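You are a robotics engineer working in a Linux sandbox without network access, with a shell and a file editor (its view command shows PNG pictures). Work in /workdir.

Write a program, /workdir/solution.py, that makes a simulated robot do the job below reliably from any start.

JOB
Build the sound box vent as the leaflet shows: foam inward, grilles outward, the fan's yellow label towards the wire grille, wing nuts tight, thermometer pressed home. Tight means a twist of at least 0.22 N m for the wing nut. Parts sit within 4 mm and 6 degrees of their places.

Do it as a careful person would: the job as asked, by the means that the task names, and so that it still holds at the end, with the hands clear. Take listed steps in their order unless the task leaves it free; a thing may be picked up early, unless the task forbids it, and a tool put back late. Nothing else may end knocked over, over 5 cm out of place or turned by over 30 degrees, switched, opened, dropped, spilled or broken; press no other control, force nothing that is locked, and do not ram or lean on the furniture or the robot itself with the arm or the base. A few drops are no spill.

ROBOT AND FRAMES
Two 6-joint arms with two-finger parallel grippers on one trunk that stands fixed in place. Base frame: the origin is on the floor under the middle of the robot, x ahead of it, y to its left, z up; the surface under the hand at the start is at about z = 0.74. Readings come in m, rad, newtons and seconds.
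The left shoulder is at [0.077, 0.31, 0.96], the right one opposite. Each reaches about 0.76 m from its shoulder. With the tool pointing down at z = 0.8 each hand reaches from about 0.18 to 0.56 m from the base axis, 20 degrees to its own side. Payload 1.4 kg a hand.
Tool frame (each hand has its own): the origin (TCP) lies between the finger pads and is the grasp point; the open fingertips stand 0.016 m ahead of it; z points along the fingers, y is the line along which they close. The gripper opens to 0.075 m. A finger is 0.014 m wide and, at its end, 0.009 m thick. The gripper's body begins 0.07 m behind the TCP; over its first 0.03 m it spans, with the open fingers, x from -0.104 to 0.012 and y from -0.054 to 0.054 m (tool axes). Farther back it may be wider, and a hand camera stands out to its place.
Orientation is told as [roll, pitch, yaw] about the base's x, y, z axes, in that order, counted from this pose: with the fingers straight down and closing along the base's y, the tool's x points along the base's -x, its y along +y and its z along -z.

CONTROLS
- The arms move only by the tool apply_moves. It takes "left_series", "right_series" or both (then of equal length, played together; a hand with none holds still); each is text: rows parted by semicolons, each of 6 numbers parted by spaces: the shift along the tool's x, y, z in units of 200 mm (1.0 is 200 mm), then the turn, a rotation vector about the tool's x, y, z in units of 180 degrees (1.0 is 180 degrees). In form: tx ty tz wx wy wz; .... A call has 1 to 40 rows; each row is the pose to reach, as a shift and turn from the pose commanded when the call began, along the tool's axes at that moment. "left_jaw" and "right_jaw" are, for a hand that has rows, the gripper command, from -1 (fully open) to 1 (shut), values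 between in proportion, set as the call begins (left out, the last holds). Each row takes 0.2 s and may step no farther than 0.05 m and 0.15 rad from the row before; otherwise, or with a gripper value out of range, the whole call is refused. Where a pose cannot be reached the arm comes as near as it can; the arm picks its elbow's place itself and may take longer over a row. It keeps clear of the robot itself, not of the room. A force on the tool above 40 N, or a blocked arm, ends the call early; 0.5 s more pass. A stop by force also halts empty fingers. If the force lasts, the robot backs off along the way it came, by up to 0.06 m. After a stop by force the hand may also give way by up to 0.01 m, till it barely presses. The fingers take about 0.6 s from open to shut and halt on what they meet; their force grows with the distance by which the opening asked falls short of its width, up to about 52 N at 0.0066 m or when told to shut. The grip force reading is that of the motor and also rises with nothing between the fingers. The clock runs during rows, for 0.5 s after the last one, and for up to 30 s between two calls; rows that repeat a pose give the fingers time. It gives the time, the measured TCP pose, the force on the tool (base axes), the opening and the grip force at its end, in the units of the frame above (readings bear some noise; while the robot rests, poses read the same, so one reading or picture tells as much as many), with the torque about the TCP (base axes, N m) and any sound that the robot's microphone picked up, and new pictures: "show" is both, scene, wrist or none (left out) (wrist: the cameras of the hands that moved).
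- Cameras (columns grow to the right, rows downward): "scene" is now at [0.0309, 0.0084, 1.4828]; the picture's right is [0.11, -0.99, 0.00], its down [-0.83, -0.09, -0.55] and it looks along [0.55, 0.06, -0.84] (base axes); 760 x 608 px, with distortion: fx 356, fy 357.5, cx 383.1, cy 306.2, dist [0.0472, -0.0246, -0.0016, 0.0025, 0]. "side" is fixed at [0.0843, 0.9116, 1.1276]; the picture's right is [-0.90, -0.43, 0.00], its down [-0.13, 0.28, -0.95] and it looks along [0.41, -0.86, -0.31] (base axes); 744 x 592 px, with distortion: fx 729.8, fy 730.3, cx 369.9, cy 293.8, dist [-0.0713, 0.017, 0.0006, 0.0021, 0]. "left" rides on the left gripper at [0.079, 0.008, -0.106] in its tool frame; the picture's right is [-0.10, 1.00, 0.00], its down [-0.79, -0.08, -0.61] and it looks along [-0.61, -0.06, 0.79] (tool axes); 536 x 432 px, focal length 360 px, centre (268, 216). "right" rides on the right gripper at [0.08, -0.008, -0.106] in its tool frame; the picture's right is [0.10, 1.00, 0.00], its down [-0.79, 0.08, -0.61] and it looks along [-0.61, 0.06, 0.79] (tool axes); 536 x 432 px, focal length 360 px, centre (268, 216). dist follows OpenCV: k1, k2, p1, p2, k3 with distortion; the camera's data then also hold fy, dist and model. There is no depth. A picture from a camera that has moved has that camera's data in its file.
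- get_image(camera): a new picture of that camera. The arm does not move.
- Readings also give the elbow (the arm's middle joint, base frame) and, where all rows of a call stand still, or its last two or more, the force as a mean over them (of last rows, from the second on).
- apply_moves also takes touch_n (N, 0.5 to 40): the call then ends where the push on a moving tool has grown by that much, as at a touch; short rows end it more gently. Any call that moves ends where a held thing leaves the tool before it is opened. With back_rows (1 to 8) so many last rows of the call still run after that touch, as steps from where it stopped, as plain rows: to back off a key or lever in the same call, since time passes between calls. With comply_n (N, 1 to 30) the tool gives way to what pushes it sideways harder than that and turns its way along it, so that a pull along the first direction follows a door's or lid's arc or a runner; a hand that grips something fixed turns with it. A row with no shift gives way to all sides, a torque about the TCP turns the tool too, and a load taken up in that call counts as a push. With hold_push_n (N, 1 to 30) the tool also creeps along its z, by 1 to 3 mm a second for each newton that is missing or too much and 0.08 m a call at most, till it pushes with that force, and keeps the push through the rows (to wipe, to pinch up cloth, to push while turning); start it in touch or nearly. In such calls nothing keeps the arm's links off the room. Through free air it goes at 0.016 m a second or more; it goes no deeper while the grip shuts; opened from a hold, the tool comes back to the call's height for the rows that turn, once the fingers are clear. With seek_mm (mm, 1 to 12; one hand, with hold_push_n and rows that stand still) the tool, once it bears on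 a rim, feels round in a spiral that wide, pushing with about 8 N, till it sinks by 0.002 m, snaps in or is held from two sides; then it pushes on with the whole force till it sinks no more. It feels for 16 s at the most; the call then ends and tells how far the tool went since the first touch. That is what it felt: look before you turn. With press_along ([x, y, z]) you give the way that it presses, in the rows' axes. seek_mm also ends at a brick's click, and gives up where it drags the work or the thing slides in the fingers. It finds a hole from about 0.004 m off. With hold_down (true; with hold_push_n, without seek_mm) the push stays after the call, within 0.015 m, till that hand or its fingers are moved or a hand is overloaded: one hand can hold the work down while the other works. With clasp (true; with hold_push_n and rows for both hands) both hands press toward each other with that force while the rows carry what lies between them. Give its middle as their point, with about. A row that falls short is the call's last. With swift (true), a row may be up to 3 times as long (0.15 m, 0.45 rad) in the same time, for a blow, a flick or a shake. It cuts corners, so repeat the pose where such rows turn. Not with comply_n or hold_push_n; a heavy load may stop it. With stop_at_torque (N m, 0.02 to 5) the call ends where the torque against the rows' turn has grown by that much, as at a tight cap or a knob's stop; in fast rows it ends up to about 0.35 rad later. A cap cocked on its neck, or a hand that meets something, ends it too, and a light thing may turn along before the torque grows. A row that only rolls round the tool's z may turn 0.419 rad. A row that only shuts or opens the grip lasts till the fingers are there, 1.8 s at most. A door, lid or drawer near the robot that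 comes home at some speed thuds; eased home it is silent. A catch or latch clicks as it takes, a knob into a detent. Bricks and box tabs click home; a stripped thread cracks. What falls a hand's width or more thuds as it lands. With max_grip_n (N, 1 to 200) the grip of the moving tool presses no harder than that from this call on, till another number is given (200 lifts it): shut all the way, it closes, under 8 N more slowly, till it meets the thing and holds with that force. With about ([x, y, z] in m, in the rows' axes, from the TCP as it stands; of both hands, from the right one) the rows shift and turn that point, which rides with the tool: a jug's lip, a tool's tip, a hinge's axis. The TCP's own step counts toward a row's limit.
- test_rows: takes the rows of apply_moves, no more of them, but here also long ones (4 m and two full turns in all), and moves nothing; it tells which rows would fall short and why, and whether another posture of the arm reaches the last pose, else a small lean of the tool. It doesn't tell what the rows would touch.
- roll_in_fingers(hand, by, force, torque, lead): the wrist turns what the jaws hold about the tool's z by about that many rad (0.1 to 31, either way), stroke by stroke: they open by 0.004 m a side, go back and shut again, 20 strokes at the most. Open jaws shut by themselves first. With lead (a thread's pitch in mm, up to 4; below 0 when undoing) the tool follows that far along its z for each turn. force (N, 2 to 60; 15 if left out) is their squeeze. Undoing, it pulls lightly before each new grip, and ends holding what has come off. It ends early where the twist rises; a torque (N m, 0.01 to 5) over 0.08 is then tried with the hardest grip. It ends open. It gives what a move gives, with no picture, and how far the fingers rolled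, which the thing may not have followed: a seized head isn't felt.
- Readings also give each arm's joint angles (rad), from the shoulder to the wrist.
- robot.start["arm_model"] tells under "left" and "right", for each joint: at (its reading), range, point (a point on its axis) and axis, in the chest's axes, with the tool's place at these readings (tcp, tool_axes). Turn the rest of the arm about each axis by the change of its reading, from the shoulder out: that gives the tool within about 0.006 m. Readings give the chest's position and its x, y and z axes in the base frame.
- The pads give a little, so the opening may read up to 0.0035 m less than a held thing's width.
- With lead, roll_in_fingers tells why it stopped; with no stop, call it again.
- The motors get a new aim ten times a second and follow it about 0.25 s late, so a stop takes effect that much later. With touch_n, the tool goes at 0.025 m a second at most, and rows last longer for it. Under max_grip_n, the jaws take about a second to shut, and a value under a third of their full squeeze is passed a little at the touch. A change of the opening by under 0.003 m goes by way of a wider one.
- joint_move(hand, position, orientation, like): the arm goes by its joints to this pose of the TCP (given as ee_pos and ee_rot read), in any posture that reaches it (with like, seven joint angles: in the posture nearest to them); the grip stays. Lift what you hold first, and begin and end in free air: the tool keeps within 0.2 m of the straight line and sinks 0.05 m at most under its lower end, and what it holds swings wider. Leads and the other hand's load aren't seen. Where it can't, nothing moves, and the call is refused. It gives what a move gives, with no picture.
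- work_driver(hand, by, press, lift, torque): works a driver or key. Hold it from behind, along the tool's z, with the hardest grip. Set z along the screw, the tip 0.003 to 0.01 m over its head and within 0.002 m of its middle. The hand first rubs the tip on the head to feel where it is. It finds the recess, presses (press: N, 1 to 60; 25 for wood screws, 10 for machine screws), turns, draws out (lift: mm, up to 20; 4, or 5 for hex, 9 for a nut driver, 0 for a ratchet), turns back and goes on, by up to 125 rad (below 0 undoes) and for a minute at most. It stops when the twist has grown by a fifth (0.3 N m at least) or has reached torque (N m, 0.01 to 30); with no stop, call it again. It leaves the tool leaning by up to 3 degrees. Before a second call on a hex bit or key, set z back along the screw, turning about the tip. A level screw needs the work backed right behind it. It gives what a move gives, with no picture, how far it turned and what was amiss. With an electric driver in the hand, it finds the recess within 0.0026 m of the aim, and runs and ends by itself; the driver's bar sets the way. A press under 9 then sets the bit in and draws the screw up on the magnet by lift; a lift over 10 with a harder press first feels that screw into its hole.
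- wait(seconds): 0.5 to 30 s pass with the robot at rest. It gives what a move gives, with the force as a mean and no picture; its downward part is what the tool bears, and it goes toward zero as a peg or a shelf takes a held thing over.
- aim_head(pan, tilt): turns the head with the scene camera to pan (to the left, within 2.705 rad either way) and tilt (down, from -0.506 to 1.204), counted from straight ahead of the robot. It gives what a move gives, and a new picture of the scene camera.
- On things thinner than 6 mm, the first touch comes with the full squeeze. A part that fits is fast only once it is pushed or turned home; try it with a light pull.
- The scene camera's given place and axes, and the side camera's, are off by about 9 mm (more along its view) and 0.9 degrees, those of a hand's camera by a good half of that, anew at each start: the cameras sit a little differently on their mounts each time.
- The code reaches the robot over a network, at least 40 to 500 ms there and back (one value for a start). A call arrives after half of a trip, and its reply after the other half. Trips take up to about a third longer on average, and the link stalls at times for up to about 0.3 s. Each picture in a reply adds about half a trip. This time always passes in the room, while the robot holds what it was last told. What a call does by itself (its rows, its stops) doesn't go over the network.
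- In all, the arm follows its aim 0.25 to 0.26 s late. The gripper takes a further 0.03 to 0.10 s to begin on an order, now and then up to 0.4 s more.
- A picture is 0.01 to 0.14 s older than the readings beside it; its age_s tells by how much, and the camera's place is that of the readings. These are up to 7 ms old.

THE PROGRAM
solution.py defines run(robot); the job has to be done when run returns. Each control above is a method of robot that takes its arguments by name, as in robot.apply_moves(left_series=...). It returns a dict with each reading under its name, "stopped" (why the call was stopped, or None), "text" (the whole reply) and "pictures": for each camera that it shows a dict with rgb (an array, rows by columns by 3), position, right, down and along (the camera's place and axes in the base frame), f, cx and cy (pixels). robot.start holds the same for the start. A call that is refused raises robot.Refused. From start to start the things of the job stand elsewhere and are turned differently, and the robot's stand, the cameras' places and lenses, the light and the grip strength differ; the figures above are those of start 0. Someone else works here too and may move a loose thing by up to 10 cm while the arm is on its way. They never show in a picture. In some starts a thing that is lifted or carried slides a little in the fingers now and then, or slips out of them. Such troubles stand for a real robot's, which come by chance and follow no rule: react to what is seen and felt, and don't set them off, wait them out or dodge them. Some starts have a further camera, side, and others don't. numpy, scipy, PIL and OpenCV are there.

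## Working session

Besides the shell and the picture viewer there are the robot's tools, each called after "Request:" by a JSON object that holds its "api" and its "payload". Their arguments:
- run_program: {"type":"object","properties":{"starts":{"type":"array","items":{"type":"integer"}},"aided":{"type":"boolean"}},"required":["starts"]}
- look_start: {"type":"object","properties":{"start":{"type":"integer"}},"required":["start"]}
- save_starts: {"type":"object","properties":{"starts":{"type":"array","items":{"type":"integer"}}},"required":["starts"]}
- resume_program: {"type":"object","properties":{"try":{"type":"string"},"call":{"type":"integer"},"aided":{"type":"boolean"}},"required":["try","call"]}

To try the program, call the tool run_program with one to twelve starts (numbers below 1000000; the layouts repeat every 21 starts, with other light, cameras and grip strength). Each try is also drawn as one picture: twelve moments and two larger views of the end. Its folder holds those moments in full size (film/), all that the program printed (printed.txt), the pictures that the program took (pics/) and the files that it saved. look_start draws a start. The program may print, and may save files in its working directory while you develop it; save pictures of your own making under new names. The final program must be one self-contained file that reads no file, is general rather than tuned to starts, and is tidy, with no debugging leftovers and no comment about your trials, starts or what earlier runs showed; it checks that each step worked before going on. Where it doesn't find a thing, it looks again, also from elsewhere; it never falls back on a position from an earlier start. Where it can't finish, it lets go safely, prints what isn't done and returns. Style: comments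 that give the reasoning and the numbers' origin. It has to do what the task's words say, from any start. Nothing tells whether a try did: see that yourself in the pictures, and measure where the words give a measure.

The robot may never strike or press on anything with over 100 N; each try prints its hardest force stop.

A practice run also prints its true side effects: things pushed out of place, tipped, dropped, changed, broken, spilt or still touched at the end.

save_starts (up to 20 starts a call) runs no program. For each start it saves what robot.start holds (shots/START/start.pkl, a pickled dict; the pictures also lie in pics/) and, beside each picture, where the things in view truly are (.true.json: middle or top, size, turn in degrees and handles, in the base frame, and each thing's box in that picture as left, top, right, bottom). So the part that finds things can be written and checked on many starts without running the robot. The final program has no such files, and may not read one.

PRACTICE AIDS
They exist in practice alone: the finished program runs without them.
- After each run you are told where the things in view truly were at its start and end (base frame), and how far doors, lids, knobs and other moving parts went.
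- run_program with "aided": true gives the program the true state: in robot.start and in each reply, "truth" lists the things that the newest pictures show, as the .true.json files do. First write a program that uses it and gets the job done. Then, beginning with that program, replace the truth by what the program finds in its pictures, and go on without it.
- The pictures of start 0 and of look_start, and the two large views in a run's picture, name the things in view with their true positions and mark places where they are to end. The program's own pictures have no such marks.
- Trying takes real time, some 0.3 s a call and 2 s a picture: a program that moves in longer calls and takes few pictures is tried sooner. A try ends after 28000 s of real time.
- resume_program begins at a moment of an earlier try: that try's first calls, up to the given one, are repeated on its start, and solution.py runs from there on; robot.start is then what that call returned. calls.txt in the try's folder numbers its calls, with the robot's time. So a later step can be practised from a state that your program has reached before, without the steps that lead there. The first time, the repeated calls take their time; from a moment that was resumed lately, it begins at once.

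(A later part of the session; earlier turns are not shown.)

```bash
cd /workdir; wc -l dev/k[0-9].py dev/xlog.py; tail -n 60 runs/025_start138/out.txt | cut -c1-220
```

```text
   140 dev/k0.py
   518 dev/k1.py
    61 dev/k2.py
   268 dev/k3.py
   268 dev/k4.py
   258 dev/k5.py
   606 dev/k6.py
   258 dev/k7.py
    76 dev/xlog.py
  2453 total
      @228
   find wall False 2.01 (0.49 70728.27 35941.36) (2.31 1.88 1.56 0.29 0.91 -0.12) 12317 [573.0 434.2 788.2] [-0.0 0.0 1.0] -0.92
   truth wall [567.0 416.0 797.0] 2.00 8 belief off [6.0 18.2 -8.8]
  plan rake wall left 107 1.82 [573.0 434.2 788.2] [-83.7 14.7] [0.8 -0.1 -0.6] 22.39
   glance left 0.45 0.62 [0.5 -6.0 4.2] [0.3 -0.8 -0.2]
      @230
   confirm wall 1 0.0365 32782.34 0.52 [2.8 -1.3 0.1] [0.0 -0.1 -1.6]
   confirm wall 4 0.11 31091.98 0.80 [1.4 -2.2 0.1] [-0.4 0.1 -7.3]
  TROUBLE the wall is not where it was 230
   glance left 0.52 0.65 [-2.9 0.1 -1.3] [0.3 0.5 -0.3]
      @233
   find wall False 1.56 (0.36 53257.61 30418.13) (2.06 0.69 0.91 0.31 0.50 0.19) 11021 [580.8 417.0 798.0] [-0.0 0.0 1.0] -0.57
   truth wall [567.0 416.0 797.0] 2.00 8 belief off [13.8 1.0 1.0]
  plan rake wall left 407 0.77 [580.8 417.0 798.0] [-56.6 -75.9] [0.5 0.1 -0.8] 24.41
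   glance left 0.56 0.76 [1.1 1.1 -1.6] [-0.2 -0.1 0.5]
      @235
   confirm wall 1 0.24 27881.39 0.93 [-4.4 -1.7 -0.1] [-0.2 0.1 -2.6]
   confirm wall 4 0.60 26235.80 0.94 [-3.2 -9.8 -1.3] [-4.3 1.5 0.0]
   stroked [3.9 15.6 -1.8] [3.0 4.3 0.5]
   glance left 0.49 0.59 [-2.0 0.4 -2.5] [0.5 0.3 -0.2]
      @243
   find wall False 1.59 (0.44 24632.88 19176.70) (2.09 1.74 0.88 -0.04 0.47 -0.09) 6269 [580.8 393.4 797.9] [0.0 0.0 1.0] 1.78
   truth wall [568.0 402.0 798.0] 2.00 11 belief off [12.8 -8.6 -0.1]
  plan rake wall left 432 1.08 [580.8 393.4 797.9] [-68.1 -64.1] [0.7 0.1 -0.7] 19.56
   glance left 0.57 0.75 [0.1 -1.6 0.6] [-0.1 -0.1 0.3]
      @245
   confirm wall 1 0.11 29236.03 0.88 [1.1 -0.9 0.1] [0.1 -0.1 -0.7]
   confirm wall 4 0.39 30621.59 0.84 [-8.3 10.4 0.3] [0.6 -0.3 -1.0]
   stroked [6.0 7.6 -2.5] [3.2 2.9 -0.3]
   glance left 0.56 0.63 [-3.2 0.5 -2.5] [0.2 0.3 -0.2]
      @253
   find wall False 1.60 (0.47 16917.08 14561.77) (2.10 0.93 2.06 1.20 0.24 -0.13) 4757 [581.4 391.2 797.5] [0.0 0.0 1.0] 0.64
   truth wall [568.0 402.0 798.0] 2.00 11 belief off [13.4 -10.8 -0.5]
  plan rake wall left 453 1.21 [581.4 391.2 797.5] [-79.6 -54.1] [0.7 0.3 -0.6] 21.51
   glance left 0.60 0.80 [-1.6 -2.3 0.5] [0.0 -0.1 0.3]
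      @255
   confirm wall 1 0.22 22271.36 0.93 [1.1 0.2 -0.0] [0.1 -0.0 -0.1]
   confirm wall 4 0.24 20616.27 0.93 [4.3 0.7 -0.3] [0.6 0.5 -1.0]
  TROUBLE the wall is not where it was 255
   find rack False 2.80 (0.71 16720.96 8470.19) (3.30 1.54 0.32 0.33) 2209 [585.2 319.8 749.8] [0.0 0.0 1.0] 1.02
   find tray False 3.42 (0.80 18366.93 8141.65) (3.92 3.02 2.36 2.25 2.34 3.01 2.26) 12961 [598.9 -343.3 759.1] [0.0 0.0 1.0] -3.92
   find floor False 3.41 (0.82 26641.22 12646.86) (3.91 1.80 1.68 1.29 1.79) 9265 [423.8 -31.5 806.3] [0.0 -0.0 1.0] -89.97
   find lid False 3.78 (0.90 13221.86 5677.23) (4.28 4.22 2.31 2.35 4.22) 11041 [700.6 -9.5 754.3] [-0.0 -0.0 1.0] -87.46
FAILED 11 ^^^^^^^^^^^
  File "solution.py", line 1844, in examine
    picture, saved = self.glance(arm, thing), self.world.save()
                     ~~~~~~~~~~~^^^^^^^^^^^^
  File "solution.py", line 1577, in glance
    picture = self.rig.picture(arm.name)
  File "solution.py", line 983, in picture
    data = self.call("get_image", camera=camera)["pictures"][camera]
           ~~~~~~~~~^^^^^^^^^^^^^^^^^^^^^^^^^^^^
  File "solution.py", line 976, in call
    reply = getattr(self.robot, control)(**arguments)
  File "solution.py", line 2398, in f
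    if s.t > s.cap: raise RuntimeError('step takes too long')
                    ^^^^^^^^^^^^^^^^^^^^^^^^^^^^^^^^^^^^^^^^^
RuntimeError: step takes too long

== end call 260 t 1022.50
```

```bash
cd /workdir; cat dev/k6.py
```

```text
# ---------------------------------------------------------------------------------------------
# Looking, picking and putting.

# The middle of what a hand's camera sees below its fingertips, as a direction in the tool's axes.
GAZE = np.array([-0.41, 0, 0.91])
# How a thing may sit in the fingers, in the tool's axes: the pads fix all but a slide and a turn on them.
SLIDE = np.array([1 * MM, 0.15 * MM, 1 * MM, 0.3 * DEG, 1.5 * DEG, 0.3 * DEG])
# Half the length of the part of a panel that goes into its slot.
HALF_TAB = dict(baffle=0.018, filter=0.018, louvre=0.018, grille=0.018, fan=0.04, wall=0.06)
TRIES = 7


def park_pose(hand):
    return tool_pose([0.25, 0.48 * SIDE[hand], 1.02], -0.1, 0.5 * SIDE[hand])


class Hands:
    def __init__(self, robot):
        self.rig = Rig(robot)
        self.room, self.world, self.arms, self.troubles = Room(self.rig), self.rig.world, self.rig.arms, 0

    def other(self, arm):
        return next(a for a in self.arms.values() if a is not arm)

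    def drive(self, arm, goal):
        arm.follow(arm.route(goal, self.room.obstacles([arm.held], self.other(arm))), jaw=arm.jaw)

    def park(self, arm):
        goal = ik(arm.name, park_pose(arm.name))[0]
        if np.abs(arm.q - goal).max() > 0.1:
            self.drive(arm, goal)

    def travel(self, arm, T):
        self.park(self.other(arm))
        goal, room = arm.solve(T)
        if room < -0.03:
            raise Trouble("out of reach")
        self.drive(arm, goal)

    def view(self, arm, point, distance, along=-Z, variety=0.0):
        """Bring an empty hand's camera about that far from a point, looking as nearly as it can along a direction."""
        other, random, count = self.other(arm), self.world.random, 2000
        if not other.held:
            self.park(other)
        far = distance * np.where(np.arange(count) % 3, random.uniform(0.7, 1.3, count), random.uniform(1.3, 2.2, count))
        R = tool_pose(np.zeros(3), random.uniform(-45, 25, count) * DEG, random.uniform(-180, 180, count) * DEG)[:, :3, :3]
        eye = point - R @ GAZE * far[:, None]
        q, room = arm.solve(pose(eye - R @ arm.camera.read[:3, 3], R))
        cost = 2 * np.abs(far / distance - 1) - 2 * R @ GAZE @ unit(along) + 0.3 * np.linalg.norm((q - arm.q) * LEVER, axis=1)
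        cost += 0.1 * np.abs(q[:, 5]) + variety * random.normal(size=count)
        ok = np.flatnonzero(room > 0.05)
        ok = ok[np.argsort(cost[ok])][:400]
        own = arm.links + arm.fingers + [arm.hand, arm.camera]
        for k in ok[clearance(arm.boxes(q[ok], OPENING), self.room.obstacles(arm=other)) > 0.03]:
            if self.world.cast(eye[k], (point - eye[k])[None], own)[0][0] > 1 - 0.05 / far[k]:
                arm.jaw = OPENING
                return self.drive(arm, q[k])
        raise Trouble("no view")

    def glance(self, arm, without=None):
        """Take a picture with a hand's camera, and correct the belief by its fingers and the things at rest."""
        picture = self.rig.picture(arm.name)
        fingers = fit(self.world, picture, arm.fingers, 0.1, tries=12)
        T = arm.pose  # DEV
        things, saved = self.room.at_rest([without, arm.held, self.other(arm).held]), self.world.save()
        picture.share = fit(self.world, picture, things, 0.33, tries=150)
        if picture.share < 0.5:
            # The hand may be farther off than reckoned; a wider search counts only if it finds clearly more.
            first, least = self.world.save(), max(picture.share + 0.04, 0.38)
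            self.world.restore(saved)
            arm.hand.loosen(2 * PLAY)
            share = fit(self.world, picture, things, least, tries=200)
            say("   loosened after", picture.share, share)
            if share > least:
                picture.share = share
            else:
                self.world.restore(first)
        say("   glance", arm.name, fingers, picture.share, gap(T, arm.pose)[:3] * 1e3, gap(T, arm.pose)[3:] / DEG)
        snap(self, picture)  # DEV
        return picture

    def confirm(self, picture, thing, node, sigma, level=False):
        """Match one thing anew, allowing its node that much change, or else four times as much. True if it is there."""
        saved, before, results, mirrors = self.world.save(), thing.pose, [], CHROME in thing.shape.material
        for scale in (1, 4):
            node.loosen(scale * sigma, level)
            share = fit(self.world, picture, [thing], tries=32 * scale)
            _, seen, suited = likeness(picture, thing.shape, thing.pose[None], backdrop(self.world, picture, thing, thing.pose[None]))
            say("   confirm", thing.name, scale, share, seen[0], suited[0], gap(before, thing.pose)[:3] * 1e3, gap(before, thing.pose)[3:] / DEG)
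            snap(self, picture, thing)  # DEV
            if share > 0.55 and suited[0] > 0.75:
                return True
            if share > 0.3 and suited[0] > 0.65 - 0.25 * (mirrors or share > 0.55):
                results.append((share + suited[0] - 0.02 * scale, self.world.save()))
            self.world.restore(saved)
        if results:
            self.world.restore(max(results, key=lambda result: result[0])[1])
        return bool(results)

    def sight(self, arm, thing):
        """Check that a thing is where it is believed to be."""
        picture = self.glance(arm, thing if thing.name not in ("floor", "lid") else None)
        sigma = spread(1, 0.3, 0.5, 1) if thing.parent else spread(3, 0.3, 0.3, 3)
        if not self.confirm(picture, thing, thing, sigma, True):
            raise Trouble(f"the {thing.name} is not where it was")

    def sight_held(self, arm, eye=None):
        """Measure how the held thing sits in the fingers."""
        picture, thing = self.glance(eye or arm), arm.held
        if thing.name == "thermometer" and not arm.measured:
            # The pads do not square a disc: it may sit some 20 degrees off any way.
            sigma, T = spread(2, 2, 9, 9), thing.pose
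            guesses = T @ pose(thing.shape.centre + 0.015 * Z) @ nudge(self.world.random.normal(size=(3000, 6)) * sigma * [1, 1, 1, 1.3, 1.3, 0])
            merit = hunt(self.world, picture, thing, guesses @ pose(-thing.shape.centre - 0.015 * Z), sigma / 2, 6)
            say("   in hand", merit, *self.world.note, gap(T, thing.pose)[:3] * 1e3, gap(T, thing.pose)[3:] / DEG)
            arm.grasp.put(arm.hand, np.eye(4), spread(1.5, 1.5, 3, 3))
            thing.hang(arm.grasp, np.zeros(6))
            arm.measured = True
        if not self.confirm(picture, thing, arm.grasp, SLIDE):
            raise Trouble(f"the {thing.name} does not show in the fingers")
        return picture

    def roomiest(self, arm, thing, width, tool):
        """The opening that leaves the fingers most room, towards the thing and towards its neighbours."""
        if thing.name == "floor":
            return width + 0.009  # One finger goes into a slot.
        openings = np.minimum(width + np.array([0.01, 0.014, 0.019, 0.025]), OPENING)
        around = self.room.obstacles([thing])
        room = np.min([clearance(arm.boxes(arm.solve(up(np.full(4, h)) @ tool)[0], openings), around) for h in (0.008, 0.02)], 0)
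        return openings[np.argmax(np.minimum(room + 0.004, (openings - width) / 2) - 0.01 * openings)]

    def take(self, arm, thing, grip, force=200):
        """Come down on a thing and close the fingers on it."""
        def aim(height):
            return up(height) @ skewed(thing, thing.pose @ grip.pose, grip.skew)

        height = rise(thing, thing.pose, aim(0))[0]
        arm.jaw = self.roomiest(arm, thing, opening_for(grip.width, grip.skew) - 0.014, aim(0))
        self.travel(arm, aim(height))
        before = thing.pose
        self.sight(arm, thing)
        if np.linalg.norm(gap(before, thing.pose)[:3]) > 0.006:
            arm.glide(aim(height))
            self.sight(arm, thing)
        arm.home_in(aim(height - 0.008), 0.002, tries=2)
        arm.glide(aim(0.002))
        if np.linalg.norm(gap(arm.pose, aim(0))[:3]) > 0.011:
            raise Trouble(f"the hand is held up on its way to the {thing.name}")
        arm.home_in(aim(0), 0.0015, tries=2)
        if grip.skew:
            thing.put(None, aim(0) @ inv(grip.pose), np.zeros(6))
        self.close(arm, thing, grip, force)

    def close(self, arm, thing, grip, force=200):
        d = gap(grip.pose, inv(thing.pose) @ arm.pose)
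        arm.set_jaw(0, max_grip_n=force)
        say("   width", arm.width, grip.width, "grip off", d[:3] * 1e3, d[3:] / DEG)
        # A disc on a panel's face, 3 mm thick, may or may not be between the pads.
        if not -0.0055 < arm.width - grip.width < 0.003:
            raise Trouble(f"the fingers did not get the {thing.name}")
        # The pads square the thing up and centre it; its slide and turn on them stay as they were.
        self.touched(thing.parent)
        arm.grasp.put(arm.hand, np.eye(4), SLIDE + abs(grip.skew) * np.array([0.005, 0.002, 0.005, 0.15, 0.15, 0.15]))
        thing.put(arm.grasp, inv(grip.pose @ nudge(d * [1, 0, 1, 0, 1, 0])), np.zeros(6))
        arm.held, arm.held_width, arm.measured = thing, arm.width, False

    def touched(self, thing):
        """The board under a thing that was handled may have shifted a little."""
        if thing and thing.line[-1].name in BOARDS:
            thing.line[-1].loosen(spread(1, 0, 0, 0.3), True)

    def pick(self, arm, thing, grip):
        self.take(arm, thing, grip)
        arm.lift(hover(thing.shape, thing.pose, self.room.obstacles([thing])))

    def let_go(self, arm, parent, sigma):
        thing = arm.held
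        arm.relax()
        arm.set_jaw(self.roomiest(arm, thing, arm.width, arm.pose))
        thing.hang(parent, sigma)
        self.touched(parent)
        arm.held = None
        arm.lift(rise(thing, thing.pose, arm.pose)[0])

    def lower(self, arm, seat, eye=None):
        """Carry the held thing over a seat and bring it home there; `eye` is the hand that watches."""
        thing, half = arm.held, HALF_TAB.get(arm.held.name, 0) * bool(seat.depth)
        # A tab goes in by one corner, the other 4.5 mm higher: then only its thickness has to meet the slot.
        side, cock, grip = 1, 0.00225 / (half or np.inf), inv(thing.pose) @ arm.pose
        if half:
            # It is the corner nearer to the fingers, and after trouble the other one, unless the joints' ends say otherwise.
            room = arm.solve(up(np.array([[0], [0.1]])) @ seat.pose @ pose(R=turn(1, np.array([cock, -cock]))) @ grip)[1].min(0)
            side = (1, -1)[np.argmax(np.minimum(room, 0.05) + (0.1 * grip[0, 3] + 1e-4) * (-1) ** self.troubles * np.array([1, -1]))]
        foot = thing.shape.corners[:, 2].min() * Z + side * half * X

        def tool(height, x=-0.003 * bool(half), y=0.0, lean=1):
            """The tool's pose for the foot at that height. Beside neighbours the top also leans 3 degrees away from them."""
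            R = turn(1, side * lean * cock) @ turn(0, -np.sign(seat.aside) * lean * 3 * DEG)
            return up(height) @ seat.pose @ pose(foot + [side * x, y, 0], R) @ pose(-foot) @ inv(thing.pose) @ arm.pose

        def miss(T):
            """How far the thing's foot is from where it would be with the tool at T."""
            return carry(thing.pose, foot) - carry(T @ inv(arm.pose) @ thing.pose, foot)

        def above():
            return (carry(thing.pose, foot) - carry(seat.pose, foot))[2]

        def press(*poses):
            arm.glide(*poses, step=0.003, touching=True)
            say("   down", above() * 1e3, gap(seat.pose, thing.pose)[:3] * 1e3, gap(seat.pose, thing.pose)[3:] / DEG, arm.force)

        height = hover(thing.shape, seat.pose, self.room.obstacles([thing]))
        way = [(h, seat.aside) for h in np.arange(height, seat.depth + 0.02, -0.03)]
        between_studs = thing.name == "wall" and seat.aside
        if between_studs:
            way = [(height, 0.002), (0.102, 0.002), (0.035, seat.aside)]
        self.travel(arm, tool(height, y=way[0][1] if way else 0, lean=0))
        if self.sight_held(arm).share < 0.33 and seat.depth and not eye:
            raise Trouble("the place does not show")
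        if eye:
            arm.glide(tool(height))
            self.view(eye, carry(seat.pose, foot) + [0, 0.13 * SIDE[eye.name] * (thing.name == "lid"), seat.depth], 0.27, [0, -SIDE[eye.name], -0.8])
            self.sight_held(arm, eye)
        for h, aside in way:
            if between_studs and h < 0.1:
                # The other panels stand 1.6 mm inside a wall and the studs 8 mm outside: once it is past
                # the studs' tops, it slides down along them, which also squares it.
                arm.glide(tool(0.102, y=-0.012, lean=0), tool(0.065, y=-0.012, lean=0), learn=False)
                h, aside = (h, aside) if above() < 0.074 else (0.065, -0.012)
            arm.home_in(tool(h, y=aside, lean=0), 0.002, carry(inv(arm.pose) @ thing.pose, foot), 1)
            if above() > h + 0.008:
                raise Trouble(f"the {thing.name} is held up on its way down")
            arm.home_in(tool(h, y=aside, lean=0), 0.003, carry(inv(arm.pose) @ thing.pose, foot), 1)
        if not seat.depth:
            arm.home_in(tool(0.007), 0.002, carry(inv(arm.pose) @ thing.pose, foot), 2)
            # Down till the thing stays behind, which shows that it stands.
            for height in (-0.004, -0.008, -0.012, -0.016):
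                press(tool(height))
                if above() > height + 0.003:
                    break
            return
        for attempt in range(4 if half else 7):
            # What the cameras tell is off by up to a millimetre, so later tries are strewn about it.
            x, y = self.world.random.normal(size=2) * 0.0007 * (attempt > 1) - [0.003 * bool(half), 0]
            arm.glide(tool(seat.depth + 0.008, x, y))
            if attempt % 2 or not attempt and height > seat.depth + 0.02:
                self.sight_held(arm, eye)
            # The joints keep their aim best once they all run downwards, so the aim is checked just above the rim.
            for again in range(3):
                if again:
                    arm.glide(tool(seat.depth + 0.008, x, y))
                arm.glide(T := tool(seat.depth + 0.003, x, y))
                say("   aim", miss(T) * 1e3, gap(T, arm.pose)[3:] / DEG)
                if np.linalg.norm(miss(T)[:2]) + 0.16 * abs(gap(T, arm.pose)[5]) * (thing.name == "lid") < 0.0009 + 0.0008 * bool(half):
                    break
            low = seat.depth - 0.0055 - 0.001 * attempt * bool(half)
            press(tool(low, x, y))
            if half:
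                # The wrist gives about 2 mm for each newton, so against friction a sweep of 9 mm moves the corner
                # by some 3 mm. It drops in, slides to the slot's end, and the rest of the tab follows.
                if above() > seat.depth - 0.0045:
                    press(*[tool(low, y=sweep) for sweep in (0.009, -0.009, 0)])
                # A joint that turns back may lift the hand by 3 mm, so the aim stays below where the corner is.
< truncated lines 266-394 >
...            self.put(arm, leg[2])
        for arm in self.arms.values():
            with contextlib.suppress(Trouble):
                if arm.held:
                    # Straight down until the hand stays behind, so that the thing does not fall.
                    for T in up(-np.arange(0.01, 0.3, 0.01)) @ arm.pose:
                        arm.glide(T, touching=True)
                        if arm.pose[2, 3] > T[2, 3] + 0.006:
                            break
                    self.let_go(arm, None, np.zeros(6))
            with contextlib.suppress(Trouble):
                self.park(arm)

    def bring(self, thing, goals, finish=None):
        """Bring a thing to one of the goals, whatever regrips, searches and new tries that takes."""
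        holder, self.troubles = None, 0
        for _ in range(2 * TRIES):
            try:
                if not holder and not thing.sure:
                    self.locate(thing, goals)
                    for seat in goals:
                        if thing.parent is seat.parent and np.allclose(thing.T, seat.T):
                            return seat
                planner = Planner(self.room, thing, holder, variety=min(self.troubles, 3))
                leg = planner.leg(goals, dearest=7) or (planner if holder or thing.parent else planner.widen()).leg(goals, self.rests(thing))
                if leg:
                    arm, grip, seat = leg
                    if not holder:
                        self.pick(arm, thing, grip)
                    if seat in goals:
                        (finish or self.put)(arm, seat)
                        return seat
                    self.put(arm, seat)
                    holder = None
                    continue
                meeting = planner.meeting(goals)
                if not meeting and holder:
                    raise Trouble("no way to bring the " + thing.name)
                if not meeting:
                    if not self.stand_up(thing):
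                        self.rake(thing)
                    continue
                giver, grip, taker, other_grip, air = meeting
                if not holder:
                    self.pick(giver, thing, grip)
                self.hand_over(giver, taker, other_grip, air)
                holder = taker
            except Trouble as trouble:
                say("  TROUBLE", trouble, self.rig.robot.n)
                self.troubles += 1
                if self.troubles >= TRIES:
                    raise
                with contextlib.suppress(Trouble):
                    self.recover()
                    if self.troubles % 2 == 0 or "place" in str(trouble):
                        self.review()
                holder, thing.sure = next((arm for arm in self.arms.values() if arm.held), None), False
        raise Trouble(f"the {thing.name} could not be put in its place")

    def rests(self, thing):
        """Places where a thing can be put down to be gripped anew: slots, where a panel stands safest, and level free spots."""
        room, kind, around = self.room, thing.name, self.room.obstacles([thing])
        if kind == "lid":
            # Only the rack, which is empty by now, has room for it.
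            rack = room.things["rack"][0]
            seats = [Seat(rack, place(x, y, yaw)) for x in (-40, 0) for y in (50, 86) for yaw in range(0, 360, 10)]
            spares = clearance(boxes([(np.array([up(0.02) @ seat.pose for seat in seats]), thing.shape)]), around)
            return [seat for seat, spare in zip(seats, spares) if spare > 0.012]
        # The walls' slots run close by the baffles, so a panel comes down outside of them.
        seats = [Seat(board, T, TAB * MM - T[2, 3], 0.007 * np.sign(T[1, 3] * T[1, 1]) * (board.name == "floor" and abs(T[1, 3]) > 0.05))
                 for board, T in (room.slots(kind) if kind in SEATS else [])]
        spares = clearance(boxes([(np.array([up(0.018) @ seat.pose for seat in seats]).reshape(-1, 4, 4), thing.shape)]), around)
        seats = [seat for seat, spare in zip(seats, spares) if spare > 0.004]
        spots = patch(np.array([0.42, 0]), 0.7, 0.025)
        far = np.min([np.linalg.norm(spots - arm_root(hand)[:2], axis=1) for hand in SIDE], 0)
        spots, far = (v[(far < 0.56) & room.on_table(spots, 0.06)] for v in (spots, far))
        levels = room.ground(spots, thing)
        on_floor = (np.abs(carry(inv(room.things["floor"][0].pose), np.insert(spots, 2, 0, axis=1))[:, :2]) < [0.17, 0.095]).all(1)
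        # The closed box, which both hands reach, will do for the small parts that do not roll.
        on_floor &= kind not in ("buffer", "nut")
        ways = attitudes(kind, 0)
        ways = ways[:2] if kind == "thermometer" else ways if kind in SEATS and thing.pose[2, 2] < 0.5 else ways[:1]
        for way in ways:
            poses = sweep([way], spots, np.arange(0, 360, 360 if kind == "buffer" else 20) * DEG).reshape(len(spots), -1, 4, 4)
            poses[..., 2, 3] += levels[:, None]
            # All that it stands on must be level for 25 mm around, and nothing may stand within 25 mm of it.
            corners = carry(way, thing.shape.corners)
            reach = np.linalg.norm(corners[corners[:, 2] < 0.005, :2], axis=1).max() + 0.025
            level = np.all([np.abs(room.ground(spots + reach * heading(a)[:2], thing) - levels) < 0.002 for a in range(0, 360, 45)], 0)
            free = clearance(boxes([(up(0.025) @ poses.reshape(-1, 4, 4), thing.shape)]), around).reshape(len(spots), -1) > 0.024
            free &= (level & ~on_floor)[:, None]
            # Spots 8 cm apart are enough to choose from: the roomy ones, at an easy reach.
            rank = 1 + free.mean(1) + 10 * clearance(boxes([(up(0.07) @ poses[:, 0], thing.shape)]), around, 0.07) - 4 * np.abs(far - 0.36)
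            rank *= free.any(1)
            while rank.max() > 0:
                k = rank.argmax()
                seats += [Seat(room.table, inv(room.table.pose) @ T, cost=1.5) for T in poses[k, free[k]]]
                rank[np.linalg.norm(spots - spots[k], axis=1) < 0.08] = 0
        return seats

    def drag(self, thing, xs, ys, yaws, price, force=200):
        """Slide a board to the cheapest of these places that is free. False if there is no way."""
        start, around = thing.pose, self.room.obstacles([thing])
        around = around[0][1:], around[1][1:]
        spare = min(0.008, clearance(boxes([(start[None], thing.shape)]), around)[0] - 0.001)
        x, y, yaw = (v.ravel() for v in np.meshgrid(xs, ys, yaws))
        places = flat_pose(x, y, start[2, 3], yaw_of(start) + wrap(yaw - yaw_of(start), math.pi))
        free = np.all([clearance(boxes([(start @ nudge(part * gap(start, places)), thing.shape)]), around) > spare for part in np.linspace(0, 1, 7)], 0)
        # With its middle 45 mm from the table's edge (33 mm from the drawn-in rim), no push on a slot or stud tips it.
        places = places[free & self.room.on_table(places[:, :3, 3], 0.033)]
        costs = price(places)
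        goals = [Seat(self.room.table, inv(self.room.table.pose) @ places[k], cost=costs[k]) for k in np.argsort(costs)[:60]]
        say("  plan drag", start[:2, 3] * 1e3, spare, len(goals), [np.append(goal.pose[:2, 3] * 1e3, yaw_of(goal.pose) / DEG) for goal in goals[:1]])
        leg = goals and Planner(self.room, thing, dragging=True).leg(goals)
        if not leg:
            return False
        arm, grip, goal = leg
        self.take(arm, thing, grip, force)
        for _ in range(2):
            arm.glide(goal.pose @ inv(thing.pose) @ arm.pose, learn=False)
        self.let_go(arm, None, np.zeros(6))
        thing.put(None, flat_pose(*thing.pose[:2, 3], start[2, 3], yaw_of(thing.pose)), spread(3, 0.3, 0.05, 2))
        self.view(arm, thing.pose[:3, 3], 0.3)
        self.sight(arm, thing)
        thing.sure = True
        tell(self, thing)  # DEV
        return True

    def stroke(self, arm, thing, path, opening):
        """Come down beside or on a thing and move the fingers along a path, given in the thing's axes as it lies now."""
        height, arm.jaw = rise(thing, thing.pose, thing.pose @ path[0])[0], opening
        self.travel(arm, up(height) @ thing.pose @ path[0])
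        self.sight(arm, thing)
        arm.home_in(up(height - 0.008) @ thing.pose @ path[0], 0.002, tries=2)
        arm.glide(thing.pose @ path[0], learn=False)
        arm.glide(*thing.pose @ path[1:], step=0.008, learn=False)
        say("   stroked", gap(thing.pose @ path[-1], arm.pose)[:3] * 1e3, arm.force)
        arm.relax()
        arm.lift(height, learn=False)
        thing.put(None, pose(arm.pose[:3, 3] * [1, 1, 0] - (thing.pose @ path[0])[:3, 3] * [1, 1, 0]) @ thing.pose, np.zeros(6))
        thing.sure = False

    def rake(self, thing):
        """Pull a thing that cannot be gripped where it is to a roomier place within easy reach, with the shut fingers laid over its edge."""
        random, count, options = self.world.random, 6000, []
        around, centre = self.room.obstacles([thing]), middle(thing)
        corners = carry(thing.pose, thing.shape.corners[8:16] if thing.name == "lid" else thing.shape.corners)
        bearing, lean, over, length = random.uniform([-math.pi, 0, 0.008, 0.025], [math.pi, 70 * DEG, 0.025, 0.1], (count, 4)).T
        R = turn(2, bearing) @ turn(1, -lean) @ DOWN
        away, beneath = turn(2, bearing)[..., 0], R[..., 0]
        # The fingers' underside, some 5 mm from their middle, lies on the corner that stands out most against it.
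        edge = corners[(corners @ (1e-3 * Z - beneath).T).argmax(0)]
        edge = centre * [1, 1, 0] + away * ((edge - centre) * away).sum(1)[:, None] + edge * Z
        tools = pose(edge - 0.005 * beneath + (over[:, None] - 0.0156) * R[..., 2],
                     R @ turn(0, random.uniform(-0.5, 0.5, count)) @ turn(2, random.uniform(-math.pi, math.pi, count)))
        pulls = pose(-np.linspace(0, 1, 5)[:, None, None] * away * length[:, None])
        way = np.array([clearance(boxes([(up(0.004) @ pull @ thing.pose, thing.shape)]), around) for pull in pulls])
        ends = carry(pulls[-1], centre)
        free = (way.min(0) > np.minimum(way[0], 0.002) - 0.001) & self.room.on_table(ends, 0.05)
        roomy = clearance(boxes([(up(0.02) @ pulls[-1] @ thing.pose, thing.shape)]), (around[0][1:], around[1][1:]))
        for arm in self.arms.values():
            q, room = arm.solve(np.array([up(rise(thing, thing.pose, tools)) @ tools, *pulls[::2] @ tools]))
            awkward = np.abs(np.linalg.norm((ends - arm_root(arm.name))[:, :2], axis=1) - 0.38)
            # Fingers that reach deep and stand steep are least likely to slip over the edge.
            cost = np.where(free, strain(room.min(0)) + 30 * awkward - 40 * roomy - 100 * over * np.cos(lean) + lean, np.inf)
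            ok = np.argsort(cost)[:min(800, np.isfinite(cost).sum())]
            if len(ok):
                spare = np.min([clearance(arm.boxes(joints[ok], 0.0), around, 0.02) for joints in q], 0)
                clear = (spare > 0) & (clearance(arm.boxes(q[1, ok], 0.0), boxes([(thing.pose, thing.shape)])) > -0.005)
                options += [(cost[k] + 0.002 / (s + 0.001), arm, k) for k, s in zip(ok[clear], spare[clear])]
        if not options:
            raise Trouble(f"the {thing.name} cannot be reached")
        cost, arm, k = min(options, key=lambda option: option[0])
        say("  plan rake", thing.name, arm.name, len(options), cost, centre * 1e3, pulls[-1, k, :2, 3] * 1e3, tools[k, :3, 2], over[k] * 1e3)
        self.stroke(arm, thing, inv(thing.pose) @ up(np.array([-0.002, -0.004])) @ pulls[[0, -1], k] @ tools[k], 0.002)

    def stand_up(self, thing):
        """Push a panel that lies flat against a board's side, and tilt it up there with both fingertips. False if there is no way."""
        centre, corners, options = middle(thing), carry(thing.pose, thing.shape.corners), []
        if thing.name not in SEATS or abs(thing.pose[2, 1]) < 0.5 or corners[:, 2].min() > TABLE_Z + 0.008:
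            return False
        thick, angles = np.ptp(thing.shape.corners[:, 1]), np.linspace(0, math.pi / 2, 7)
        for board, quarter in itertools.product([self.room.things[kind][0] for kind in ("tray", "rack", "floor")], range(4)):
            # In this frame the thing lies at the origin, and the board's side is `far` ahead along x.
            frame = flat_pose(*centre[:2], TABLE_Z, yaw_of(board.pose) + quarter * math.pi / 2)
            side, own = carry(inv(frame) @ board.pose, board.shape.corners[:8]), carry(inv(frame), corners)
            far, axis = side[:, 0].min(), 2 * (abs(frame[:3, 0] @ thing.pose[:3, 2]) > abs(frame[:3, 0] @ thing.pose[:3, 0]))
            long, wide = np.ptp(thing.shape.corners[:, [axis, 2 - axis]], axis=0)
            if not (0 < far < 0.2 and side[:, 1].min() < -0.015 and side[:, 1].max() > 0.015 and long < 0.1):
                continue
            around = self.room.obstacles([thing])
            slides = frame @ flat_pose(np.linspace(0, max(far - own[:, 0].max() - 0.005, 0), 8), 0, 0.004, 0) @ inv(frame) @ thing.pose
            if clearance(boxes([(slides, thing.shape)]), self.room.obstacles([thing, board])).min() < 0:
                continue
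            # The fingertips ride on the middle of its near edge, aiming 5 mm into it, while its far edge slides into the corner.
            arc = [[far - thick / 2 * math.sin(a) - (long - 0.005) * math.cos(a), 0, (long - 0.005) * math.sin(a) + thick / 2 * math.cos(a)] for a in angles]
            points = np.array([[own[:, 0].min() - 0.008, 0, thick / 2], *arc])
            for arm, lean, flip in itertools.product(self.arms.values(), range(0, 50, 8), (1, -1)):
                T = pinch(np.zeros(3), flip * Y, slant(lean))
                tips = carry(T, TIP * MM)[:2]
                path = frame @ pose(points - tips[tips[:, 0].argmax()]) @ T
                path = up(np.maximum(TABLE_Z + 0.002 - carry(path, TIP * MM)[..., 2].min(1), 0)) @ path
                q, room = arm.solve(np.array([up(0.04) @ path[0], *path]))
                spare = clearance(arm.boxes(q, 0.55 * min(wide, 0.1)), (around[0][1:], around[1][1:])).min()
                if spare > 0.002 and clearance(arm.boxes(q, 0.05), around).min() > -0.002:
                    # The fingers' front edges are straight, their back edges slope by 42 degrees.
                    cost = strain(room.min()) + 10 * far + 0.003 / spare + abs(lean - (40 if flip > 0 else 16)) / 15 + (board.name != "tray")
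                    options.append((cost, arm, inv(thing.pose) @ path, 0.55 * min(wide, 0.1)))
        cost, *best = min(options, key=lambda option: option[0], default=[np.inf])
        if np.isfinite(cost):
            say("  plan stand up", thing.name, best[0].name, len(options), cost, (thing.pose @ best[1])[[0, -1], :3, 3] * 1e3, (thing.pose @ best[1][0])[:3, 2])
            self.stroke(best[0], thing, *best[1:])
        return np.isfinite(cost)
```

```bash
cd /workdir; sed -n 266,396p dev/k6.py
```

```text
                low = min(low - 0.002, above() - 0.004)
                press(tool(low, 0.009), tool(min(low, -0.003), 0.007, lean=0))
                press(tool(-0.004, 0, lean=0))
            elif above() < seat.depth - 0.003:
                press(up(-0.004 - above()) @ arm.pose)
            self.touched(seat.parent)
            if above() < 0.0038 + 0.0015 * bool(half):
                return
            arm.relax()
            arm.lift(seat.depth + 0.006 - above(), learn=False)
        raise Trouble(f"the {thing.name} does not go home")

    def put(self, arm, seat):
        """Put the held thing in its seat, let go, and see that it is there."""
        thing = arm.held
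        self.lower(arm, seat, self.other(arm) if thing.name in ("lid", "thermometer") and seat.depth else None)
        self.let_go(arm, seat.parent, SEATED)
        if seat.depth:
            thing.put(seat.parent, seat.T, spread(1, 2, 1, 1))
        else:
            thing.put(None, pose([*thing.pose[:2, 3], seat.pose[2, 3]], seat.pose[:3, :3]), np.zeros(6))
            thing.loosen(spread(2, 0.3, 0.3, 4), True)
        self.sight(arm, thing)
        say("   lies", gap(seat.pose, thing.pose)[:3] * 1e3, gap(seat.pose, thing.pose)[3:] / DEG)
        tell(self, thing)  # DEV
        if seat.depth:
            if not sits(thing, seat.pose, spread(4, 3.5 + 20 * (thing.name == "thermometer"), 6, 6)):
                raise Trouble(f"the {thing.name} does not sit right")
            thing.put(seat.parent, seat.T, SEATED)
        thing.sure = True

    def hand_over(self, giver, taker, grip, air):
        thing = giver.held
        self.travel(giver, air @ inv(thing.pose) @ giver.pose)
        self.sight_held(giver)
        taker.jaw = opening_for(grip.width)
        self.drive(taker, taker.solve(thing.pose @ grip.pose @ up(-0.06))[0])
        for back in (0.03, 0.015):
            picture = self.glance(taker)
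            share = fit(self.world, picture, giver.fingers + [thing], 0.3, tries=150)
            say("   met", share)
            snap(self, picture, thing)  # DEV
            if share < 0.3:
                raise Trouble("the hands do not find each other")
            taker.home_in(thing.pose @ grip.pose @ up(-back), 0.002, tries=2)
        taker.home_in(thing.pose @ grip.pose, 0.0012, tries=3)
        self.close(taker, thing, grip)
        giver.held = None
        giver.set_jaw(opening_for(giver.width))
        giver.glide(giver.pose @ up(-0.05))

    def overview(self):
        for arm in self.arms.values():
            self.park(arm)
        return self.rig.picture("scene")

    def examine(self, thing, point, seats, attempt):
        """Look for a thing near a point from close by. A fair match has to show again in a second view."""
        earlier = thing.pose if thing.parent else None
        for look in range(3):
            arm = self.arms["left" if point[1] > 0 else "right"]
            # A standing panel is seen aslant, so that its face shows.
            face = thing.pose[:3, 1] * (thing.name in SEATS and abs(thing.pose[2, 1]) < 0.3)
            along = face * np.sign(face @ (point - arm_root(arm.name))) - Z
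            self.view(arm, point, min(0.19 + thing.shape.radius, 0.32) + 0.05 * (attempt > 0 and not look), along, 0.15 * bool(attempt + look))
            picture, saved = self.glance(arm, thing), self.world.save()
            merit = self.room.find(picture, thing, point, seats, askew=attempt > 0)
            snap(self, picture, thing)  # DEV
            if merit < 0.4:
                self.world.restore(saved)
                return False
            point = middle(thing)
            plain = picture.inside(picture.project(point), 30) and self.room.read_marks(picture, thing)
            if plain and (merit > 1.5 or earlier is not None and sits(thing, earlier, spread(8, 6, 15, 15))):
                tell(self, thing)  # DEV
                return True
            earlier = thing.pose
        return False

    def locate(self, thing, seats=()):
        """Find a thing anew: where it was last; else where the head thinks it sees it; else all over the table."""
        last, tried = middle(thing), []
        spots = sorted((spot for spot in patch(last, 1.2, 0.2) if self.room.on_table(spot, -0.05) and spot[0] < 0.85 and abs(spot[1]) < 0.7),
                       key=lambda spot: np.linalg.norm(spot - last[:2]))
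        points = [last, None, last, None, None] + [np.append(spot, TABLE_Z + 0.03) for spot in spots[1:]]
        for attempt, point in enumerate(points):
            if point is None:
                if self.room.find(self.overview(), thing, None, seats, tried) < 0.3:
                    continue
                point = middle(thing)
            with contextlib.suppress(Trouble):
                if self.examine(thing, point, seats, attempt):
                    thing.sure = True
                    return
            tried.append(point)
            thing.put(None, NOWHERE, np.zeros(6))
        thing.put(None, pose(last), np.zeros(6))
        raise Trouble(f"the {thing.name} cannot be found")

    def review(self):
        """See with the head whether someone has moved a board."""
        picture = self.overview()
        for board in (self.room.things[kind][0] for kind in BOARDS):
            if not board.parent:
                saved, before = self.world.save(), board.pose
                merit = self.room.find(picture, board, middle(board))
                if merit < 0.8 or np.linalg.norm(middle(board) - carry(before, board.shape.centre)) < 0.015:
                    self.world.restore(saved)

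    def recover(self):
        """After trouble: open a hand that has lost its load, and lift both hands clear. Returns the hand that still holds."""
        for arm in self.arms.values():
            if arm.held and arm.width < arm.held_width - 0.004:
                x, y = middle(arm.held)[:2]
                arm.held.put(None, flat_pose(x, y, self.room.ground(np.array([[x, y]]), arm.held)[0], yaw_of(arm.held.pose)), np.zeros(6))
                arm.held = None
            if not arm.held and arm.jaw == 0:
                arm.set_jaw(opening_for(max(arm.width, 0.02)))
            if arm.pose[2, 3] < 0.93:
                arm.lift(0.04, learn=False)
        return next((arm for arm in self.arms.values() if arm.held), None)

    def give_up(self):
        """Put down whatever is held, on a free spot if there is a way, and draw both hands back."""
        with contextlib.suppress(Trouble):
            arm = self.recover()
            leg = arm and Planner(self.room, arm.held, arm).leg(self.rests(arm.held))
            if leg:
                self.put(arm, leg[2])
        for arm in self.arms.values():
            with contextlib.suppress(Trouble):
```

```bash
cd /workdir; grep -n "" runs/025_start138/out.txt | sed -n '1,400p' | grep -v "glance\|@\|confirm" | cut -c1-200 | sed -n '55,110p'
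```

```text
120:   find fan False 2.48 (0.60 26251.08 15221.58) (2.29 2.25 2.48 2.47 2.28) 2953 [443.1 -267.1 752.7] [-1.0 0.1 -0.0] -94.09
121:   truth fan [436.0 -264.0 752.0] 87.00 90 belief off [7.1 -3.1 0.7]
122:  plan stand up fan right 12 0.57 [381.9 -263.0 761.7 457.1 -268.0 824.1] [0.6 -0.0 -0.8]
127:   stroked [0.4 0.7 0.2] [-3.8 0.7 0.6]
130:   find fan False 2.56 (0.63 27057.22 15095.48) (2.13 2.56 2.24 2.49 2.15) 3961 [443.1 -267.0 752.5] [1.0 -0.1 0.0] 86.14
131:   truth fan [436.0 -264.0 752.0] 87.00 90 belief off [7.1 -3.0 0.5]
132:  plan stand up fan right 12 0.57 [382.0 -262.9 761.7 457.1 -267.9 824.1] [0.6 -0.0 -0.8]
136:   stroked [0.1 0.3 0.2] [-2.7 -0.6 0.1]
139:   find fan False 2.27 (0.56 23898.25 13539.22) (2.15 2.11 2.00 1.92 2.27) 2881 [443.0 -267.3 752.1] [-1.0 0.1 -0.0] -93.48
140:   truth fan [436.0 -264.0 752.0] 87.00 90 belief off [7.0 -3.3 0.1]
141:  plan stand up fan right 12 0.57 [381.7 -263.2 761.7 457.1 -268.3 824.1] [0.6 -0.0 -0.8]
145:   stroked [-1.6 2.0 0.2] [-2.4 -0.2 0.7]
148:   find fan False 2.12 (0.54 21669.89 13031.19) (2.07 2.12 2.12 2.09 2.12) 3313 [443.1 -267.7 752.2] [1.0 -0.1 0.0] 86.28
149:   truth fan [436.0 -264.0 752.0] 87.00 90 belief off [7.1 -3.7 0.2]
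150:  plan stand up fan right 12 0.57 [381.8 -263.6 761.7 457.1 -268.7 824.1] [0.6 -0.0 -0.8]
154:FAILED 6 ^^^^^^^^^^^^^^^^^^^^^^^^^^
155:  File "solution.py", line 950, in home_in
156:    self.glide(T)
157:    ~~~~~~~~~~^^^
158:  File "solution.py", line 936, in glide
159:    return self.follow(list(q), **options)
160:           ~~~~~~~~~~~^^^^^^^^^^^^^^^^^^^^
161:  File "solution.py", line 919, in follow
162:    reply = self.send(commands, **options)
163:  File "solution.py", line 899, in send
164:    reply = self.rig.call("apply_moves", **options)
165:  File "solution.py", line 976, in call
166:    reply = getattr(self.robot, control)(**arguments)
167:  File "solution.py", line 2398, in f
168:    if s.t > s.cap: raise RuntimeError('step takes too long')
169:                    ^^^^^^^^^^^^^^^^^^^^^^^^^^^^^^^^^^^^^^^^^
170:RuntimeError: step takes too long
171:
172:== step 10 (0) call 151 cpu 141.49 t 542.40
173:  plan wall ((left [-36.0 2.2 73.0] [0.3 0.0 -1.0] 1)) 3.06 2 0
174:   loosened after 0.43 0.42
178:   width 0.0161 0.0164 grip off [-1.1 -0.3 0.8] [0.0 -0.4 0.1]
185:   aim [-2.7 1.3 -2.0] [0.4 0.4 -0.0]
186:   aim [-2.1 1.6 -2.3] [0.5 0.6 -0.1]
187:   aim [0.4 -0.0 -0.4] [0.0 0.1 0.1]
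188:   down 6.48 [2.8 0.9 8.8] [3.3 -2.3 0.2] [-0.8 0.0 0.4]
189:   down 0.73 [3.4 0.5 3.0] [-0.0 -2.1 -0.3] [-2.3 0.0 -1.2]
190:   down -0.74 [4.9 -1.0 0.3] [-0.2 -1.0 -0.3] [-1.9 2.7 -1.3]
194:   lies [0.1 -0.0 -0.3] [0.0 0.0 0.0]
195:   truth wall [361.0 -28.0 795.0] -89.00 0 belief off [8.6 -2.8 -0.8]
196:== step 11 (1) call 180 cpu 150.02 t 595.40
199:   inspect wall (0.79 0.79) [0.0 -0.0 -0.4] [-0.0 0.7 -0.0]
200:  plan rake wall left 376 1.25 [585.6 406.0 797.2] [-86.0 -20.1] [0.8 -0.2 -0.6] 24.09
205:   stroked [2.4 21.1 -3.2] [3.6 0.8 -0.3]
208:   find wall True 2.01 (0.50 38762.29 23681.43) (2.51 1.11 1.31 0.56 1.01 0.13) 8501 [586.1 406.7 797.1] [0.0 0.0 1.0] 0.46
209:   truth wall [568.0 410.0 797.0] 2.00 0 belief off [18.1 -3.3 0.1]
210:  plan rake wall left 408 1.50 [586.1 406.7 797.1] [-72.9 -59.2] [0.6 0.1 -0.8] 21.65
215:   stroked [3.2 4.5 -1.0] [4.1 1.5 -0.9]
218:   find wall True 2.07 (0.55 28001.95 17933.49) (2.57 1.74 0.45 0.60 1.08 0.12) 6413 [585.4 406.6 797.1] [0.0 0.0 1.0] 0.38
219:   truth wall [568.0 411.0 797.0] 2.00 0 belief off [17.4 -4.4 0.1]
220:  plan rake wall left 399 0.89 [585.4 406.6 797.1] [-69.4 -66.6] [0.7 0.1 -0.7] 24.90
```

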